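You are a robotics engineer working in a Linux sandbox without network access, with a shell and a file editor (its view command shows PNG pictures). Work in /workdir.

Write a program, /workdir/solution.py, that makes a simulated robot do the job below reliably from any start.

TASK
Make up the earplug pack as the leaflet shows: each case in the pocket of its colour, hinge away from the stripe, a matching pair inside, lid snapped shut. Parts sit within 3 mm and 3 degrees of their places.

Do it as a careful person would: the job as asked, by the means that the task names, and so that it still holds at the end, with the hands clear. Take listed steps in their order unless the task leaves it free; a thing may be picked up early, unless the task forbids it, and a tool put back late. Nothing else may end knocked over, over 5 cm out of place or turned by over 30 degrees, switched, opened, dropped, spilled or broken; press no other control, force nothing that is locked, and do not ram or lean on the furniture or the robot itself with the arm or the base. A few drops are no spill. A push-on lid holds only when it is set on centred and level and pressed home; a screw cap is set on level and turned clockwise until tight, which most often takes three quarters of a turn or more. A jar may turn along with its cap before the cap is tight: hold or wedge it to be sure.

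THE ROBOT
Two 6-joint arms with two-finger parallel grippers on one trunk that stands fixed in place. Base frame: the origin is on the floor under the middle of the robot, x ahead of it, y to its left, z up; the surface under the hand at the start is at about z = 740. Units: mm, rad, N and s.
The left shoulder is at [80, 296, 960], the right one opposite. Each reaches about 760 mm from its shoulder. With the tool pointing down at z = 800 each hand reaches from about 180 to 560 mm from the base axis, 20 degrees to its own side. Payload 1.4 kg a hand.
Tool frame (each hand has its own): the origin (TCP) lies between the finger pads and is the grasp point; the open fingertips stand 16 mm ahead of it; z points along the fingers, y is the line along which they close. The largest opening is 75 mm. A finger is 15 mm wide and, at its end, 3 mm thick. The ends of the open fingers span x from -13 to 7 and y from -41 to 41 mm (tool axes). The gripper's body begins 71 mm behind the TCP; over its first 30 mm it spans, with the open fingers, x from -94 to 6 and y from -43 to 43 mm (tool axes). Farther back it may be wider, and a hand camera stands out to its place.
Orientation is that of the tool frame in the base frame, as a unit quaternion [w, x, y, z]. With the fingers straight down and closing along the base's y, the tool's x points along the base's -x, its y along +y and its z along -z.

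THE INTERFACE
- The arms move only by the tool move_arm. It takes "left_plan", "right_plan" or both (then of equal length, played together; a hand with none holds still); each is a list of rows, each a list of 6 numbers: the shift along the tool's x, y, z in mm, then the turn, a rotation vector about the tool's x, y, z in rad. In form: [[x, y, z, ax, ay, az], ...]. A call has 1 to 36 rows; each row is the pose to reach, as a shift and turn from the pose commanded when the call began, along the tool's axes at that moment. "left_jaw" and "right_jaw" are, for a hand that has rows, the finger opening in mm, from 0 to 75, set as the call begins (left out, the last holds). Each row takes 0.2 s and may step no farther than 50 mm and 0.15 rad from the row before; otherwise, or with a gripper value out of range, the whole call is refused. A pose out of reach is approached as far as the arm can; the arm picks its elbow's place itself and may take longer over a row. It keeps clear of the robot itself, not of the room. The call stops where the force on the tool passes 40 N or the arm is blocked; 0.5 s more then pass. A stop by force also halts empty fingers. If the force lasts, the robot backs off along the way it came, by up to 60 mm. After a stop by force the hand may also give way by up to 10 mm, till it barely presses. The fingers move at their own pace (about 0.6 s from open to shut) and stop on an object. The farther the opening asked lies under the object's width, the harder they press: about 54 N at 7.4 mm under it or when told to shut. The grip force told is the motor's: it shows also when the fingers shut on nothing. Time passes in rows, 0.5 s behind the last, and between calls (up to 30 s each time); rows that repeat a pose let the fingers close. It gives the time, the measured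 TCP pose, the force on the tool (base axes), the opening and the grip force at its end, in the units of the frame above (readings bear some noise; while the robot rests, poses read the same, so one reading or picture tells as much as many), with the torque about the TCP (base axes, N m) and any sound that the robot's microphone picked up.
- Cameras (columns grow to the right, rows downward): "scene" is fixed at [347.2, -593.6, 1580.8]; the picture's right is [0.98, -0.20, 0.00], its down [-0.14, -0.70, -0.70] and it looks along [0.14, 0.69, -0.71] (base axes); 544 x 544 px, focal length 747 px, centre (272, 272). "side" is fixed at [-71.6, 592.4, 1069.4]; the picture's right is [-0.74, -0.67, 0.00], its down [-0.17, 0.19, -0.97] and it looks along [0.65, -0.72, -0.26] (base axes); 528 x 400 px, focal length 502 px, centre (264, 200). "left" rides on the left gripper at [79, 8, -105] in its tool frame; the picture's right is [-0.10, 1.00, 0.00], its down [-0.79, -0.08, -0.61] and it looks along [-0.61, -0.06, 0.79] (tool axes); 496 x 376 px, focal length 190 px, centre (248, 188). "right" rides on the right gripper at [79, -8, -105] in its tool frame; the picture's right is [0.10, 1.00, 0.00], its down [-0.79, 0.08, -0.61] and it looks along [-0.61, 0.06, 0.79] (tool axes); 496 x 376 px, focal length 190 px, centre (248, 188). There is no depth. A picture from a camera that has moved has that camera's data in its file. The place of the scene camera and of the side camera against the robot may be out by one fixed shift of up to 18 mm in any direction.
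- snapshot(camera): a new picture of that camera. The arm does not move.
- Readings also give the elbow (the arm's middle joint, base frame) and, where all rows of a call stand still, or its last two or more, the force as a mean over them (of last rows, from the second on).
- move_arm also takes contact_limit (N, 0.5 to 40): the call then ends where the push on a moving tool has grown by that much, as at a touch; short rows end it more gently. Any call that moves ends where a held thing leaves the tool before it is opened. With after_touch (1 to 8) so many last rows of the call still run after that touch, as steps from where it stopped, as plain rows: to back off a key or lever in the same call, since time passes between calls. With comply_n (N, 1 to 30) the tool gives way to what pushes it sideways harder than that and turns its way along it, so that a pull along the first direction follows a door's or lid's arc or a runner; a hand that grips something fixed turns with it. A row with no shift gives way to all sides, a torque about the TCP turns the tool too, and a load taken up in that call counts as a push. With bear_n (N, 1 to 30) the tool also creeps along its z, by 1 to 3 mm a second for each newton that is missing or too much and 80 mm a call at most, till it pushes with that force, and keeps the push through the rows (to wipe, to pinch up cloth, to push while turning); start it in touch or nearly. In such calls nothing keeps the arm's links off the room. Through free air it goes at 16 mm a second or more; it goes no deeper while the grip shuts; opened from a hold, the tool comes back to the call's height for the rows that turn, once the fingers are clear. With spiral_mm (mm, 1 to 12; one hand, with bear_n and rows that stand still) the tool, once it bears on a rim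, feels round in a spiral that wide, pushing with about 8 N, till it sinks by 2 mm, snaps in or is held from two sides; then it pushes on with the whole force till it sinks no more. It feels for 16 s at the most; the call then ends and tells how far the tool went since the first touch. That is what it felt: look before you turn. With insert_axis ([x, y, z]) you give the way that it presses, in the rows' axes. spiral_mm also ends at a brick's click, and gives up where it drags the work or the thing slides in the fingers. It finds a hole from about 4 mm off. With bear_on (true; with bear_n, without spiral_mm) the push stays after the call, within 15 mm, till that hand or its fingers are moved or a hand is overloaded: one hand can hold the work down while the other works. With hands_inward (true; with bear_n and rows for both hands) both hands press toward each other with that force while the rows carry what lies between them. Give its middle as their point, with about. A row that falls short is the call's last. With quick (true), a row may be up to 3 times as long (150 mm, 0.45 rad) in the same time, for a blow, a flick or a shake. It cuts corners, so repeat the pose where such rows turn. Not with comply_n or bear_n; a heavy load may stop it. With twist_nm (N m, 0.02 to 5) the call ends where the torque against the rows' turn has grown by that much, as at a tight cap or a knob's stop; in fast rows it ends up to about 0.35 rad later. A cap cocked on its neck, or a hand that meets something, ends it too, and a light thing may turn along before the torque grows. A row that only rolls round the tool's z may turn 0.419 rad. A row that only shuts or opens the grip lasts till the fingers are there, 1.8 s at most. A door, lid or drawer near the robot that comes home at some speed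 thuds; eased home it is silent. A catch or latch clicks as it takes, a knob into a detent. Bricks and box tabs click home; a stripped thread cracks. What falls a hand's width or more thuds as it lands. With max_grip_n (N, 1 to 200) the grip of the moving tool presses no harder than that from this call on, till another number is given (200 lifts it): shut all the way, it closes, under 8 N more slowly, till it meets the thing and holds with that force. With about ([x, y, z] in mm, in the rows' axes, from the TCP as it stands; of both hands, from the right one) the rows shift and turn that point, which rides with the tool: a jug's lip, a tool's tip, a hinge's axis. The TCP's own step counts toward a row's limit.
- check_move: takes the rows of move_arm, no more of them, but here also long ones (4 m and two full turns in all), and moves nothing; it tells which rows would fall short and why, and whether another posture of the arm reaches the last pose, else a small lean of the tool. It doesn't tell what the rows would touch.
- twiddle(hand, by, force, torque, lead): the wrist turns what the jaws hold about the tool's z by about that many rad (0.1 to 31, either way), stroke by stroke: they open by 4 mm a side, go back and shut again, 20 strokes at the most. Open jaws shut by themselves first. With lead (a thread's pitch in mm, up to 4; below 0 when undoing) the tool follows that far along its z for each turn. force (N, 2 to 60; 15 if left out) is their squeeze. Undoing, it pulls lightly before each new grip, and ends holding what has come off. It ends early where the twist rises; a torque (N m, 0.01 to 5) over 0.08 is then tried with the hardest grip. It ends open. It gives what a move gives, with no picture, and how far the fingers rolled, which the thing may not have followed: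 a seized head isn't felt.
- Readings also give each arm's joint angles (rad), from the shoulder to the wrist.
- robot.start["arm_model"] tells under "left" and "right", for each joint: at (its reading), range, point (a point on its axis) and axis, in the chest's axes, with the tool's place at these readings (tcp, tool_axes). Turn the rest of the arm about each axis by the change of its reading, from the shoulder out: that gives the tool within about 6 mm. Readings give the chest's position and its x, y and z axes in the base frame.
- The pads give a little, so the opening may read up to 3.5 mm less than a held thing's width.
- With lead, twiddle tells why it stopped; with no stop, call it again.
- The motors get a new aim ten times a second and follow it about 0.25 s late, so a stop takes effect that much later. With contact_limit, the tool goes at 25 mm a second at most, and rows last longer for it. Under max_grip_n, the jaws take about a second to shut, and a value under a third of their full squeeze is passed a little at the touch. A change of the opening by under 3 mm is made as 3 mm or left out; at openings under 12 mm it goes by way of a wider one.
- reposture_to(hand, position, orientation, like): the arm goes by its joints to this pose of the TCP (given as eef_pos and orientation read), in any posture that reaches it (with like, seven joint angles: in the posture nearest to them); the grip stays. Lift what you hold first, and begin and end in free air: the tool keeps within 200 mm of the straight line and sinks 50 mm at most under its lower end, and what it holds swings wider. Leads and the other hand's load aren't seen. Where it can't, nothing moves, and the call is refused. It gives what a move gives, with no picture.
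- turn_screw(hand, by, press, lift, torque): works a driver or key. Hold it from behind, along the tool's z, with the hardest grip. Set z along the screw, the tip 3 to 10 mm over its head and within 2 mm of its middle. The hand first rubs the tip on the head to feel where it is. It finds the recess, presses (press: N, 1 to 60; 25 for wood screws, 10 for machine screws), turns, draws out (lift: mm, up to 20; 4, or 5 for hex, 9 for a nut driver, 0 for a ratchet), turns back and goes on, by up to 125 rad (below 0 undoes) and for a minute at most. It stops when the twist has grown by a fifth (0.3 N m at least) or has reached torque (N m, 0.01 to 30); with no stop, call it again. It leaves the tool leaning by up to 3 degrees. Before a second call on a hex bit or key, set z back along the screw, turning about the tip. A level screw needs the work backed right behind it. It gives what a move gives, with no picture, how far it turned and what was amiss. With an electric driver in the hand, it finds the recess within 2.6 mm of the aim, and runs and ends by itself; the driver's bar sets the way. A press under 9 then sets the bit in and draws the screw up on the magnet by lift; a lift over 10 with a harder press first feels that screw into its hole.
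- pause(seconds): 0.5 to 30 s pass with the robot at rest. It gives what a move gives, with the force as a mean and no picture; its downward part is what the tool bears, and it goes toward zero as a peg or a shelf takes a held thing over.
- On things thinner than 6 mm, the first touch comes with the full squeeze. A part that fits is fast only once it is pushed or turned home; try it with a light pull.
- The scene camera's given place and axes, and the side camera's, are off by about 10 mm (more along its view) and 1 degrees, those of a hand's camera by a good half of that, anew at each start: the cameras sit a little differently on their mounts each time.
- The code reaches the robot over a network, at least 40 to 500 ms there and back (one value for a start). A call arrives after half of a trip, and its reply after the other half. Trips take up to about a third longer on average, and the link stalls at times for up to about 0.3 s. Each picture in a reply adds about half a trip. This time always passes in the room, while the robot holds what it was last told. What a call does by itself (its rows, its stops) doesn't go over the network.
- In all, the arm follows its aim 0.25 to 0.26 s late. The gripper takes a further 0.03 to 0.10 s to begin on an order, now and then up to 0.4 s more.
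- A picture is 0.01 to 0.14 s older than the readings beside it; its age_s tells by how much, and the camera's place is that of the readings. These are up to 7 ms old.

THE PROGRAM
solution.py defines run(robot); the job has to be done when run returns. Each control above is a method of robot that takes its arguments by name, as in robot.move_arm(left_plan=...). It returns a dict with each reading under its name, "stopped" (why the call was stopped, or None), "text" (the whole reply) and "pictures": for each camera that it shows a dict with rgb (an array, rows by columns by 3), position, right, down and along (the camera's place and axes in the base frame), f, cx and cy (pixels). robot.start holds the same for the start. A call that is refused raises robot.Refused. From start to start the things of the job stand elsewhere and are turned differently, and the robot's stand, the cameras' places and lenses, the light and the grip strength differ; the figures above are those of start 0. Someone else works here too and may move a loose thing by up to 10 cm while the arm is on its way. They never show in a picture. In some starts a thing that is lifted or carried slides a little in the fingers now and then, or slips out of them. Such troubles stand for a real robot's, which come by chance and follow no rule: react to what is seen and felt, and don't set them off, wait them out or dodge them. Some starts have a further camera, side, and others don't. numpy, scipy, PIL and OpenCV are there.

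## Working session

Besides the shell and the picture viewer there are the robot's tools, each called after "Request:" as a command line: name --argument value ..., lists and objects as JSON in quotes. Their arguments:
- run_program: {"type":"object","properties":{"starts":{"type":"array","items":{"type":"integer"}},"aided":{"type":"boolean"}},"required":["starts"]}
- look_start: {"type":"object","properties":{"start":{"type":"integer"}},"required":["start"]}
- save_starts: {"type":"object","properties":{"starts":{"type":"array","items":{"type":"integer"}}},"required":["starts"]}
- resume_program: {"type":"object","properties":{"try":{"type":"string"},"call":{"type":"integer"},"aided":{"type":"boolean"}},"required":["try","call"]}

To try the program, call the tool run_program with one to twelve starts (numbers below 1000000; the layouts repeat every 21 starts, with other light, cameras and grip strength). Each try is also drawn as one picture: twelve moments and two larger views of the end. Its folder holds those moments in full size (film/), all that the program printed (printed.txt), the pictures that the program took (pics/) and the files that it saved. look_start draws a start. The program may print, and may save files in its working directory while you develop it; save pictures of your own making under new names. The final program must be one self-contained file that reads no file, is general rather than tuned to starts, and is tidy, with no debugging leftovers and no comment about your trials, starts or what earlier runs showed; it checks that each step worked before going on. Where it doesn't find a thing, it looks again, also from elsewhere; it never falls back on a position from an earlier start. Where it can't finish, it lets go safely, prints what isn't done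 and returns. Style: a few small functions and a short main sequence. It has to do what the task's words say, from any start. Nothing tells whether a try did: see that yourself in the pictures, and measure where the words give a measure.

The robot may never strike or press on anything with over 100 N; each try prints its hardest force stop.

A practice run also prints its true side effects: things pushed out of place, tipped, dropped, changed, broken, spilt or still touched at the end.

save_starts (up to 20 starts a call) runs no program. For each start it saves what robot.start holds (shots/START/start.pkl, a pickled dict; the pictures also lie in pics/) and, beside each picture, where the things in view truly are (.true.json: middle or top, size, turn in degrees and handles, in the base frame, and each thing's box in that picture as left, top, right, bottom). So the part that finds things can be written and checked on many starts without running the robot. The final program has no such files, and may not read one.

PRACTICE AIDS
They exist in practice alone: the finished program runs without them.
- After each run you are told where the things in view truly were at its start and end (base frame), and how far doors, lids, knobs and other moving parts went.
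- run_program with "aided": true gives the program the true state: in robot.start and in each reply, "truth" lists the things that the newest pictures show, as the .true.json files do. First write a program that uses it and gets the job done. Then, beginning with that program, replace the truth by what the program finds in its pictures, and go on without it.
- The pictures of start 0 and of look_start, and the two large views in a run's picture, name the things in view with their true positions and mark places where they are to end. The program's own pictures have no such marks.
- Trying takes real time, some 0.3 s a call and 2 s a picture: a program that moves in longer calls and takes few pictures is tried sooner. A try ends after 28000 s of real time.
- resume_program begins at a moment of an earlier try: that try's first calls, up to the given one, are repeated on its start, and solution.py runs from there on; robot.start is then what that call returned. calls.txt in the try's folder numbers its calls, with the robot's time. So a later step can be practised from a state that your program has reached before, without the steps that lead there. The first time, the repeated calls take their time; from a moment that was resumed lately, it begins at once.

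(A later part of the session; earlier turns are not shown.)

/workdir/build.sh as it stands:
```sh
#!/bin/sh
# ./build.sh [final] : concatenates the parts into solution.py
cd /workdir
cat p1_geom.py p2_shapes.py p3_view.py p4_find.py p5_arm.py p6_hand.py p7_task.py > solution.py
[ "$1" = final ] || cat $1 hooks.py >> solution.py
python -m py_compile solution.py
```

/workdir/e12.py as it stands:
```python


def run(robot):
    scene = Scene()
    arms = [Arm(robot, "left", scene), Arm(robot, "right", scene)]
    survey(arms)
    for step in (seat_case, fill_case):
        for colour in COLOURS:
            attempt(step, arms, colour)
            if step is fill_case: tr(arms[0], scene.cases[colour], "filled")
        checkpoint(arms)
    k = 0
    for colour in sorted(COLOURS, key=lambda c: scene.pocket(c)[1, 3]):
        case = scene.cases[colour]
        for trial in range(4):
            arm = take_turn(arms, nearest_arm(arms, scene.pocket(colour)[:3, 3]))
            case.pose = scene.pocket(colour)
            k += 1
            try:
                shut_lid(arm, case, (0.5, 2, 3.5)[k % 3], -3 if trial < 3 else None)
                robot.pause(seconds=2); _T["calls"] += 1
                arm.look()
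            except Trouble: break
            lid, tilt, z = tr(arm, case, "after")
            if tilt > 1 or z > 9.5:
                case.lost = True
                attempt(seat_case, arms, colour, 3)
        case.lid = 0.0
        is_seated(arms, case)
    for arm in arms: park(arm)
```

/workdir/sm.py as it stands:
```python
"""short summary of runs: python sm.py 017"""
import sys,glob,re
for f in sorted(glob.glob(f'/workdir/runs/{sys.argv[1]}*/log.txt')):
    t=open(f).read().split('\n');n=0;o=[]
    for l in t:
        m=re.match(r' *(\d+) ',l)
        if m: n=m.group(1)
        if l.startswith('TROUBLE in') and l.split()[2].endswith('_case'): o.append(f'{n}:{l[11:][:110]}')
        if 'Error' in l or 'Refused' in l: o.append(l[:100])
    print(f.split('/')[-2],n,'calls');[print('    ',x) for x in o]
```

Request:
run_program --starts '[0,1,3,4,7,8]' --aided true

```text
start 0: the program ran to its end; ended at 849 s after 510 calls; force stops 0; side effects: none; picture: runs/021_start0/film.png
truly, at the start (base frame, mm): tinted case middle [535.0, 245.0, 756.0], turned -90.0 degrees; silicone plug middle [438.0, -28.0, 766.0], turned -90.0 degrees; silicone plug middle [438.0, 236.0, 766.0], turned -90.0 degrees; tinted case middle [535.0, -155.0, 756.0], turned -90.0 degrees; silicone plug middle [438.0, 140.0, 766.0], turned -90.0 degrees; silicone plug middle [438.0, -124.0, 766.0], turned -90.0 degrees; tinted case middle [535.0, 315.0, 756.0], turned -90.0 degrees; silicone plug middle [438.0, 188.0, 766.0], turned -90.0 degrees; silicone plug middle [438.0, 20.0, 766.0], turned -90.0 degrees; tinted case middle [535.0, -85.0, 756.0], turned -90.0 degrees; silicone plug middle [438.0, -76.0, 766.0], turned -90.0 degrees; silicone plug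 middle [438.0, 284.0, 766.0], turned -90.0 degrees; red case lid middle [571.0, 245.0, 767.0], turned to 146.3 degrees (shut 0.0, open 170.0); green case lid middle [571.0, 315.0, 767.0], turned to 146.3 degrees (shut 0.0, open 170.0); earplug board middle [510.0, 80.0, 751.0], turned -90.0 degrees; yellow pyjama top middle [480.0, -566.0, 768.0], its own corners (two of the hem, then the upper outer ends) [[417.0, -548.0, 742.0], [446.0, -635.0, 742.0], [476.0, -662.0, 741.0], [436.0, -483.0, 741.0]], the middle of its top edge [580.0, -586.0, 742.0], 20% lying open
truly, at the end (base frame, mm): tinted case middle [544.0, 164.0, 760.0], turned -90.0 degrees; silicone plug middle [545.0, 158.0, 763.0], turned -83.0 degrees; silicone plug middle [546.0, 169.0, 763.0], turned -87.0 degrees; tinted case middle [543.0, 109.0, 760.0], turned -90.0 degrees; silicone plug middle [542.0, 115.0, 763.0], turned -79.0 degrees; silicone plug middle [544.0, 99.0, 763.0], turned -90.0 degrees; tinted case middle [544.0, 54.0, 760.0], turned -90.0 degrees; silicone plug middle [542.0, 63.0, 763.0], turned -84.0 degrees; silicone plug middle [543.0, 48.0, 763.0], turned -81.0 degrees; tinted case middle [543.0, -2.0, 760.0], turned -90.0 degrees; silicone plug middle [542.0, -12.0, 763.0], turned -90.0 degrees; silicone plug middle [542.0, 1.0, 763.0], turned -85.0 degrees; red case lid middle [543.0, 164.0, 770.0], turned to -0.0 degrees (shut 0.0, open 170.0); yellow pyjama top middle [480.0, -566.0, 768.0], its own corners (two of the hem, then the upper outer ends) [[417.0, -548.0, 742.0], [446.0, -635.0, 742.0], [476.0, -662.0, 741.0], [436.0, -483.0, 741.0]], the middle of its top edge [580.0, -586.0, 742.0], 20% lying open; yellow case lid middle [543.0, 109.0, 770.0], turned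 to -0.0 degrees (shut 0.0, open 170.0); earplug board middle [510.0, 80.0, 751.0], turned -90.0 degrees
truly, parts that move: red case lid turns from 0 (shut) to 170 (open) degrees: 146.3 at the start, -0 to 148.6 on the way, -0 at the end; green case lid turns from 0 (shut) to 170 (open) degrees: 146.3 at the start, -0 to 158.5 on the way, -0 at the end; yellow case lid turns from 0 (shut) to 170 (open) degrees: 146.3 at the start, -0 to 148.4 on the way, -0 at the end; blue case lid turns from 0 (shut) to 170 (open) degrees: 146.3 at the start, -0 to 156.4 on the way, -0 at the end

start 1: the program ran to its end; ended at 926 s after 575 calls; force stops 0; side effects: none; picture: runs/021_start1/film.png
truly, at the start (base frame, mm): tinted case middle [535.0, 145.0, 756.0], turned -90.0 degrees; silicone plug middle [438.0, -128.0, 766.0], turned -90.0 degrees; silicone plug middle [438.0, 136.0, 766.0], turned -90.0 degrees; tinted case middle [535.0, -255.0, 756.0], turned -90.0 degrees; silicone plug middle [438.0, 40.0, 766.0], turned -90.0 degrees; silicone plug middle [438.0, -224.0, 766.0], turned -90.0 degrees; tinted case middle [535.0, 215.0, 756.0], turned -90.0 degrees; silicone plug middle [438.0, 88.0, 766.0], turned -90.0 degrees; silicone plug middle [438.0, -80.0, 766.0], turned -90.0 degrees; tinted case middle [535.0, -185.0, 756.0], turned -90.0 degrees; silicone plug middle [438.0, -176.0, 766.0], turned -90.0 degrees; silicone plug middle [438.0, 184.0, 766.0], turned -90.0 degrees; red case lid middle [571.0, 145.0, 767.0], turned to 146.3 degrees (shut 0.0, open 170.0); earplug board middle [510.0, -20.0, 751.0], turned -90.0 degrees; green case lid middle [571.0, 215.0, 767.0], turned to 146.3 degrees (shut 0.0, open 170.0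); pack tray middle [540.0, -20.0, 755.0], turned -90.0 degrees
truly, at the end (base frame, mm): tinted case middle [544.0, 64.0, 760.0], turned -90.0 degrees; silicone plug middle [545.0, 55.0, 763.0], turned -90.0 degrees; silicone plug middle [544.0, 71.0, 763.0], turned -88.0 degrees; tinted case middle [543.0, 9.0, 760.0], turned -90.0 degrees; silicone plug middle [542.0, 15.0, 763.0], turned -84.0 degrees; silicone plug middle [541.0, 1.0, 763.0], turned -84.0 degrees; tinted case middle [544.0, -47.0, 760.0], turned -90.0 degrees; silicone plug middle [543.0, -39.0, 763.0], turned -88.0 degrees; silicone plug middle [543.0, -53.0, 763.0], turned -87.0 degrees; tinted case middle [544.0, -102.0, 760.0], turned -90.0 degrees; silicone plug middle [545.0, -109.0, 763.0], turned -85.0 degrees; silicone plug middle [544.0, -95.0, 763.0], turned -85.0 degrees; blue case lid middle [544.0, -102.0, 770.0], turned to -0.0 degrees (shut 0.0, open 170.0); red case lid middle [544.0, 64.0, 770.0], turned to -0.0 degrees (shut 0.0, open 170.0); green case lid middle [544.0, -47.0, 770.0], turned to -0.0 degrees (shut 0.0, open 170.0); yellow pyjama top middle [479.0, -666.0, 768.0], its own corners (two of the hem, then the upper outer ends) [[417.0, -648.0, 742.0], [446.0, -736.0, 742.0], [476.0, -763.0, 741.0], [436.0, -583.0, 741.0]], the middle of its top edge [582.0, -689.0, 754.0], 21% lying open
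truly, parts that move: red case lid turns from 0 (shut) to 170 (open) degrees: 146.3 at the start, -0 to 148.7 on the way, -0 at the end; green case lid turns from 0 (shut) to 170 (open) degrees: 146.3 at the start, -0 to 148.3 on the way, -0 at the end; blue case lid turns from 0 (shut) to 170 (open) degrees: 146.3 at the start, -0 to 147.5 on the way, -0 at the end; yellow case lid turns from 0 (shut) to 170 (open) degrees: 146.3 at the start, 10.8 to 163.7 on the way, 145.6 at the end
Not done: no arm reaches the yellow case.

start 3: the program ran to its end; ended at 895 s after 605 calls; force stops 0; side effects: none; picture: runs/021_start3/film.png
truly, at the start (base frame, mm): tinted case middle [535.0, 195.0, 756.0], turned -90.0 degrees; silicone plug middle [438.0, -78.0, 766.0], turned -90.0 degrees; silicone plug middle [438.0, 186.0, 766.0], turned -90.0 degrees; tinted case middle [535.0, -205.0, 756.0], turned -90.0 degrees; silicone plug middle [438.0, 90.0, 766.0], turned -90.0 degrees; silicone plug middle [438.0, -174.0, 766.0], turned -90.0 degrees; tinted case middle [535.0, 265.0, 756.0], turned -90.0 degrees; silicone plug middle [438.0, 138.0, 766.0], turned -90.0 degrees; silicone plug middle [438.0, -30.0, 766.0], turned -90.0 degrees; tinted case middle [535.0, -135.0, 756.0], turned -90.0 degrees; silicone plug middle [438.0, -126.0, 766.0], turned -90.0 degrees; silicone plug middle [438.0, 234.0, 766.0], turned -90.0 degrees; yellow pyjama top middle [480.0, -616.0, 768.0], its own corners (two of the hem, then the upper outer ends) [[417.0, -598.0, 742.0], [446.0, -685.0, 742.0], [476.0, -712.0, 741.0], [436.0, -534.0, 741.0]], the middle of its top edge [580.0, -637.0, 742.0], 20% lying open; green case lid middle [571.0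, 265.0, 767.0], turned to 146.3 degrees (shut 0.0, open 170.0); yellow case lid middle [571.0, -205.0, 767.0], turned to 146.3 degrees (shut 0.0, open 170.0)
truly, at the end (base frame, mm): tinted case middle [545.0, 113.0, 760.0], turned -90.0 degrees; silicone plug middle [545.0, 107.0, 763.0], turned -83.0 degrees; silicone plug middle [545.0, 121.0, 763.0], turned -83.0 degrees; tinted case middle [544.0, 58.0, 760.0], turned -90.0 degrees; silicone plug middle [542.0, 65.0, 763.0], turned -87.0 degrees; silicone plug middle [544.0, 51.0, 763.0], turned -87.0 degrees; tinted case middle [543.0, 3.0, 760.0], turned -90.0 degrees; silicone plug middle [544.0, 12.0, 763.0], turned -77.0 degrees; silicone plug middle [543.0, -2.0, 763.0], turned -83.0 degrees; tinted case middle [545.0, -52.0, 760.0], turned -90.0 degrees; silicone plug middle [546.0, -60.0, 763.0], turned -86.0 degrees; silicone plug middle [545.0, -48.0, 763.0], turned -86.0 degrees; red case lid middle [544.0, 113.0, 770.0], turned to -0.0 degrees (shut 0.0, open 170.0); yellow case lid middle [544.0, 58.0, 770.0], turned to -0.0 degrees (shut 0.0, open 170.0); yellow pyjama top middle [480.0, -616.0, 768.0], its own corners (two of the hem, then the upper outer ends) [[417.0, -598.0, 742.0], [446.0, -685.0, 742.0], [476.0, -712.0, 741.0], [436.0, -534.0, 741.0]], the middle of its top edge [580.0, -637.0, 742.0], 20% lying open; blue case lid middle [545.0, -52.0, 770.0], turned to -0.0 degrees (shut 0.0, open 170.0)
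truly, parts that move: green case lid turns from 0 (shut) to 170 (open) degrees: 146.3 at the start, -0 to 148.3 on the way, -0 at the end; yellow case lid turns from 0 (shut) to 170 (open) degrees: 146.3 at the start, -0 to 148.8 on the way, -0 at the end; red case lid turns from 0 (shut) to 170 (open) degrees: 146.3 at the start, -0 to 150.6 on the way, -0 at the end; blue case lid turns from 0 (shut) to 170 (open) degrees: 146.3 at the start, -0 to 147.8 on the way, -0 at the end

start 4: the program ran to its end; ended at 1073 s after 787 calls; force stops 0; side effects: none; picture: runs/021_start4/film.png
truly, at the start (base frame, mm): tinted case middle [535.0, 95.0, 756.0], turned -90.0 degrees; silicone plug middle [438.0, -178.0, 766.0], turned -90.0 degrees; silicone plug middle [438.0, 86.0, 766.0], turned -90.0 degrees; tinted case middle [535.0, -305.0, 756.0], turned -90.0 degrees; silicone plug middle [438.0, -10.0, 766.0], turned -90.0 degrees; silicone plug middle [438.0, -274.0, 766.0], turned -90.0 degrees; tinted case middle [535.0, 165.0, 756.0], turned -90.0 degrees; silicone plug middle [438.0, 38.0, 766.0], turned -90.0 degrees; silicone plug middle [438.0, -130.0, 766.0], turned -90.0 degrees; tinted case middle [535.0, -235.0, 756.0], turned -90.0 degrees; silicone plug middle [438.0, -226.0, 766.0], turned -90.0 degrees; silicone plug middle [438.0, 134.0, 766.0], turned -90.0 degrees; earplug board middle [510.0, -70.0, 751.0], turned -90.0 degrees; blue case lid middle [571.0, -235.0, 767.0], turned to 146.3 degrees (shut 0.0, open 170.0); pack tray middle [540.0, -70.0, 755.0], turned -90.0 degrees; yellow case lid middle [571.0, -305.0, 767.0], turned to 146.3 degrees (shut 0.0, open 170.0)
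truly, at the end (base frame, mm): tinted case middle [545.0, 14.0, 760.0], turned -90.0 degrees; silicone plug middle [545.0, 5.0, 763.0], turned -86.0 degrees; silicone plug middle [544.0, 19.0, 763.0], turned -83.0 degrees; tinted case middle [544.0, -42.0, 760.0], turned -90.0 degrees; silicone plug middle [543.0, -38.0, 763.0], turned -76.0 degrees; silicone plug middle [451.0, -72.0, 757.0], turned -90.0 degrees; tinted case middle [545.0, -97.0, 760.0], turned -90.0 degrees; silicone plug middle [546.0, -92.0, 763.0], turned -83.0 degrees; silicone plug middle [543.0, -105.0, 763.0], turned -86.0 degrees; tinted case middle [544.0, -152.0, 760.0], turned -90.0 degrees; silicone plug middle [545.0, -159.0, 763.0], turned -86.0 degrees; silicone plug middle [544.0, -143.0, 763.0], turned -88.0 degrees; blue case lid middle [544.0, -152.0, 770.0], turned to -0.0 degrees (shut 0.0, open 170.0); green case lid middle [545.0, -97.0, 770.0], turned to -0.0 degrees (shut 0.0, open 170.0); earplug board middle [510.0, -70.0, 751.0], turned -90.0 degrees; pack tray middle [539.0, -69.0, 755.0], turned -90.0 degrees
truly, parts that move: blue case lid turns from 0 (shut) to 170 (open) degrees: 146.3 at the start, -0 to 148.7 on the way, -0 at the end; yellow case lid turns from 0 (shut) to 170 (open) degrees: 146.3 at the start, 13.1 to 148.9 on the way, 146 at the end; green case lid turns from 0 (shut) to 170 (open) degrees: 146.3 at the start, -0 to 149.2 on the way, -0 at the end; red case lid turns from 0 (shut) to 170 (open) degrees: 146.3 at the start, -0 to 156.4 on the way, -0 at the end
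Not done: the yellow plug doesn't go down into its place.

start 7: the program ran to its end; ended at 888 s after 480 calls; force stops 0; side effects: none; picture: runs/021_start7/film.png
truly, at the start (base frame, mm): tinted case middle [535.0, 195.0, 756.0], turned -90.0 degrees; silicone plug middle [438.0, -78.0, 766.0], turned -90.0 degrees; silicone plug middle [438.0, 186.0, 766.0], turned -90.0 degrees; tinted case middle [535.0, -205.0, 756.0], turned -90.0 degrees; silicone plug middle [438.0, 90.0, 766.0], turned -90.0 degrees; silicone plug middle [438.0, -174.0, 766.0], turned -90.0 degrees; tinted case middle [535.0, 265.0, 756.0], turned -90.0 degrees; silicone plug middle [438.0, 138.0, 766.0], turned -90.0 degrees; silicone plug middle [438.0, -30.0, 766.0], turned -90.0 degrees; tinted case middle [535.0, -135.0, 756.0], turned -90.0 degrees; silicone plug middle [438.0, -126.0, 766.0], turned -90.0 degrees; silicone plug middle [438.0, 234.0, 766.0], turned -90.0 degrees; red case lid middle [571.0, 195.0, 767.0], turned to 146.3 degrees (shut 0.0, open 170.0); green case lid middle [571.0, 265.0, 767.0], turned to 146.3 degrees (shut 0.0, open 170.0); earplug board middle [510.0, 30.0, 751.0], turned -90.0 degrees; blue case lid middle [571.0, -135.0, 767.0], turned to 146.3 degrees (shut 0.0, open 170.0)
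truly, at the end (base frame, mm): tinted case middle [545.0, 112.0, 760.0], turned -90.0 degrees; silicone plug middle [546.0, 103.0, 763.0], turned -86.0 degrees; silicone plug middle [545.0, 117.0, 763.0], turned -82.0 degrees; tinted case middle [544.0, 57.0, 760.0], turned -90.0 degrees; silicone plug middle [543.0, 62.0, 763.0], turned -86.0 degrees; silicone plug middle [541.0, 48.0, 763.0], turned -89.0 degrees; tinted case middle [544.0, 3.0, 760.0], turned -90.0 degrees; silicone plug middle [543.0, 12.0, 763.0], turned -88.0 degrees; silicone plug middle [543.0, -4.0, 763.0], turned -88.0 degrees; tinted case middle [543.0, -53.0, 760.0], turned -90.0 degrees; silicone plug middle [544.0, -61.0, 763.0], turned -85.0 degrees; silicone plug middle [544.0, -47.0, 763.0], turned -82.0 degrees; red case lid middle [545.0, 112.0, 770.0], turned to -0.0 degrees (shut 0.0, open 170.0); yellow pyjama top middle [479.0, -617.0, 769.0], its own corners (two of the hem, then the upper outer ends) [[417.0, -598.0, 742.0], [445.0, -686.0, 742.0], [476.0, -713.0, 741.0], [438.0, -533.0, 741.0]], the middle of its top edge [580.0, -637.0, 742.0], 21% lying open; folded pyjama top middle [647.0, -490.0, 782.0], turned 75.0 degrees; yellow case lid middle [543.0, 57.0, 770.0], turned to -0.0 degrees (shut 0.0, open 170.0)
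truly, parts that move: red case lid turns from 0 (shut) to 170 (open) degrees: 146.3 at the start, -0 to 148.4 on the way, -0 at the end; green case lid turns from 0 (shut) to 170 (open) degrees: 146.3 at the start, -0 to 148.6 on the way, -0 at the end; blue case lid turns from 0 (shut) to 170 (open) degrees: 146.3 at the start, 9.7 to 156.6 on the way, 155.6 at the end; yellow case lid turns from 0 (shut) to 170 (open) degrees: 146.3 at the start, -0 to 148.1 on the way, -0 at the end

start 8: the program ran to its end; ended at 827 s after 516 calls; force stops 0; side effects: none; picture: runs/021_start8/film.png
truly, at the start (base frame, mm): tinted case middle [535.0, 195.0, 756.0], turned -90.0 degrees; silicone plug middle [438.0, -78.0, 766.0], turned -90.0 degrees; silicone plug middle [438.0, 186.0, 766.0], turned -90.0 degrees; tinted case middle [535.0, -205.0, 756.0], turned -90.0 degrees; silicone plug middle [438.0, 90.0, 766.0], turned -90.0 degrees; silicone plug middle [438.0, -174.0, 766.0], turned -90.0 degrees; tinted case middle [535.0, 265.0, 756.0], turned -90.0 degrees; silicone plug middle [438.0, 138.0, 766.0], turned -90.0 degrees; silicone plug middle [438.0, -30.0, 766.0], turned -90.0 degrees; tinted case middle [535.0, -135.0, 756.0], turned -90.0 degrees; silicone plug middle [438.0, -126.0, 766.0], turned -90.0 degrees; silicone plug middle [438.0, 234.0, 766.0], turned -90.0 degrees; red case lid middle [571.0, 195.0, 767.0], turned to 146.3 degrees (shut 0.0, open 170.0); green case lid middle [571.0, 265.0, 767.0], turned to 146.3 degrees (shut 0.0, open 170.0); earplug board middle [510.0, 30.0, 751.0], turned -90.0 degrees; blue case lid middle [571.0, -135.0, 767.0], turned to 146.3 degrees (shut 0.0, open 170.0)
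truly, at the end (base frame, mm): tinted case middle [544.0, 112.0, 760.0], turned -90.0 degrees; silicone plug middle [545.0, 106.0, 763.0], turned -85.0 degrees; silicone plug middle [545.0, 120.0, 763.0], turned -85.0 degrees; tinted case middle [545.0, 57.0, 760.0], turned -90.0 degrees; silicone plug middle [543.0, 65.0, 763.0], turned -85.0 degrees; silicone plug middle [545.0, 51.0, 763.0], turned -85.0 degrees; tinted case middle [544.0, 2.0, 760.0], turned -90.0 degrees; silicone plug middle [542.0, 10.0, 763.0], turned -85.0 degrees; silicone plug middle [543.0, -4.0, 763.0], turned -85.0 degrees; tinted case middle [543.0, -52.0, 760.0], turned -90.0 degrees; silicone plug middle [543.0, -59.0, 763.0], turned -87.0 degrees; silicone plug middle [544.0, -48.0, 763.0], turned -87.0 degrees; yellow pyjama top middle [479.0, -616.0, 769.0], its own corners (two of the hem, then the upper outer ends) [[417.0, -598.0, 742.0], [445.0, -686.0, 742.0], [476.0, -713.0, 741.0], [436.0, -533.0, 741.0]], the middle of its top edge [580.0, -639.0, 753.0], 21% lying open; red case lid middle [544.0, 112.0, 770.0], turned to -0.0 degrees (shut 0.0, open 170.0); folded pyjama top middle [669.0, -507.0, 782.0], turned 97.0 degrees; yellow case lid middle [545.0, 57.0, 770.0], turned to -0.0 degrees (shut 0.0, open 170.0)
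truly, parts that move: red case lid turns from 0 (shut) to 170 (open) degrees: 146.3 at the start, -0 to 148.4 on the way, -0 at the end; green case lid turns from 0 (shut) to 170 (open) degrees: 146.3 at the start, -0 to 150.4 on the way, -0 at the end; blue case lid turns from 0 (shut) to 170 (open) degrees: 146.3 at the start, -0 to 153.8 on the way, -0 at the end; yellow case lid turns from 0 (shut) to 170 (open) degrees: 146.3 at the start, -0 to 148.2 on the way, -0 at the end
```

```bash
cd /workdir; python sm.py 021; for s in 0 1 3 4 7 8; do grep "TR filled" runs/021_start$s/log.txt | sed 's/f \[.*\] lid/lid/; s/  */ /g' | cut -c11-; done
```

```text
021_start0 510 calls
     286:fill_case the left camera doesn't find the board
021_start1 575 calls
     59:seat_case the yellow case doesn't sit in its pocket
     61:seat_case no arm reaches the yellow case
     61:seat_case no arm reaches the yellow case
     61:seat_case no arm reaches the yellow case
     61:seat_case no arm reaches the yellow case
     194:fill_case the red plug doesn't go down into its place
021_start3 605 calls
     133:fill_case the left hand doesn't get to its place
021_start4 787 calls
     255:fill_case the yellow plug doesn't go down into its place
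     311:fill_case the yellow plug doesn't go down into its place
     363:fill_case the yellow plug doesn't go down into its place
     417:fill_case the yellow plug doesn't go down into its place
     465:fill_case the yellow plug doesn't go down into its place
021_start7 480 calls
021_start8 516 calls
 red lid 146.8 case [36. 83. 9.] 0.0 0 tray [31. 0.] 0.0 P[ 0. -7. 3.]0,0 P[2. 6. 3.]0,0
 yellow lid 147.3 case [35. 29. 9.] 0.0 0 tray [31. 0.] 0.0 P[-1. 3. 3.]5,45 P[ 1. -10. 3.]0,33
 green lid 147.8 case [ 36. -26. 9.] 0.0 0 tray [31. 1.] 0.0 P[-1. 10. 3.]3,0 P[ 0. -6. 3.]0,0
 blue lid 147.4 case [ 35. -82. 9.] 0.0 0 tray [31. 1.] 0.0 P[ -1. -10. 3.]0,45 P[-2. 8. 3.]1,0
 red lid 147.1 case [34. 84. 9.] 0.0 0 tray [30. 1.] 0.0 P[ 2. -9. 3.]0,18 P[0. 3. 3.]0,45
 yellow lid 147.4 case [35. 28. 9.] 0.0 0 tray [30. 1.] 0.0 P[0. 7. 3.]0,0 P[-1. -7. 3.]0,0
 green lid 147.7 case [ 36. -26. 9.] 0.0 0 tray [30. 1.] 0.0 P[-1. 7. 3.]0,0 P[-1. -7. 3.]-1,0
 blue lid 147.5 case [ 35. -81. 9.] -1.0 0 tray [30. 1.] 0.0 P[ 1. -8. 3.]0,0 P[0. 7. 3.]0,0
 red lid 147.3 case [36. 84. 9.] 0.0 0 tray [30. 1.] 0.0 P[ 0. -7. 3.]0,0 P[0. 9. 3.]1,0
 yellow lid 147.8 case [36. 29. 9.] 1.0 0 tray [30. 1.] 0.0 P[-3. 7. 3.]1,0 P[ 0. -8. 3.]-1,0
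 green lid 147.9 case [ 36. -26. 9.] 0.0 0 tray [30. 1.] 0.0 P[0. 9. 3.]13,0 P[-1. -7. 3.]0,0
 blue lid 147.8 case [ 34. -82. 9.] -1.0 0 tray [30. 1.] 0.0 P[ 1. -7. 3.]0,0 P[0. 7. 3.]0,0
 red lid 146.9 case [35. 84. 9.] 0.0 0 tray [30. 1.] 0.0 P[ 1. -8. 3.]-1,0 P[0. 7. 3.]1,0
 yellow lid 148.1 case [35. 29. 9.] 0.0 0 tray [30. 1.] 0.0 P[-1. 2. 3.]1,45
 green lid 148.8 case [ 35. -26. 9.] 0.0 0 tray [30. 1.] 0.0 P[ 1. 10. 3.]5,45 P[-1. -8. 3.]1,0
 blue lid 148.7 case [ 35. -81. 9.] 0.0 0 tray [30. 1.] 0.0 P[ 1. -8. 3.]0,0 P[1. 9. 3.]0,45
 red lid 146.8 case [34. 83. 9.] 0.0 0 tray [30. 0.] 0.0 P[ 2. -7. 3.]0,0 P[0. 7. 3.]0,0
 yellow lid 147.1 case [35. 28. 9.] 0.0 0 tray [30. 0.] 0.0 P[0. 6. 2.]0,0 P[-2. -9. 2.]1,0
 green lid 146.9 case [ 35. -27. 9.] 0.0 0 tray [30. 0.] 0.0 P[-2. 10. 3.]0,0 P[-1. -8. 3.]0,0
 blue lid 147.2 case [ 35. -82. 9.] 0.0 0 tray [30. 0.] 0.0 P[ 1. -7. 3.]0,0 P[1. 6. 3.]0,0
 red lid 146.7 case [35. 83. 9.] 0.0 0 tray [30. 0.] 0.0 P[ 0. -6. 3.]0,0 P[1. 8. 3.]-2,0
 yellow lid 147.0 case [35. 27. 9.] -1.0 0 tray [30. 0.] 0.0 P[-2. 8. 3.]0,0 P[-1. -7. 3.]0,0
 green lid 147.7 case [ 34. -28. 9.] -2.0 0 tray [30. 0.] 0.0 P[-1. 9. 3.]-5,0 P[-1. -8. 3.]-1,0
 blue lid 147.1 case [ 34. -83. 9.] 0.0 0 tray [30. 0.] 0.0 P[ 0. -7. 3.]0,0 P[1. 8. 3.]-1,0
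```

```bash
cd /workdir && wc -l p*.py hooks.py e12.py build.sh
```

```text
   63 p1_geom.py
  108 p2_shapes.py
  198 p3_view.py
  183 p4_find.py
  223 p5_arm.py
  164 p6_hand.py
  196 p7_task.py
   92 hooks.py
   30 e12.py
    6 build.sh
 1263 total
```

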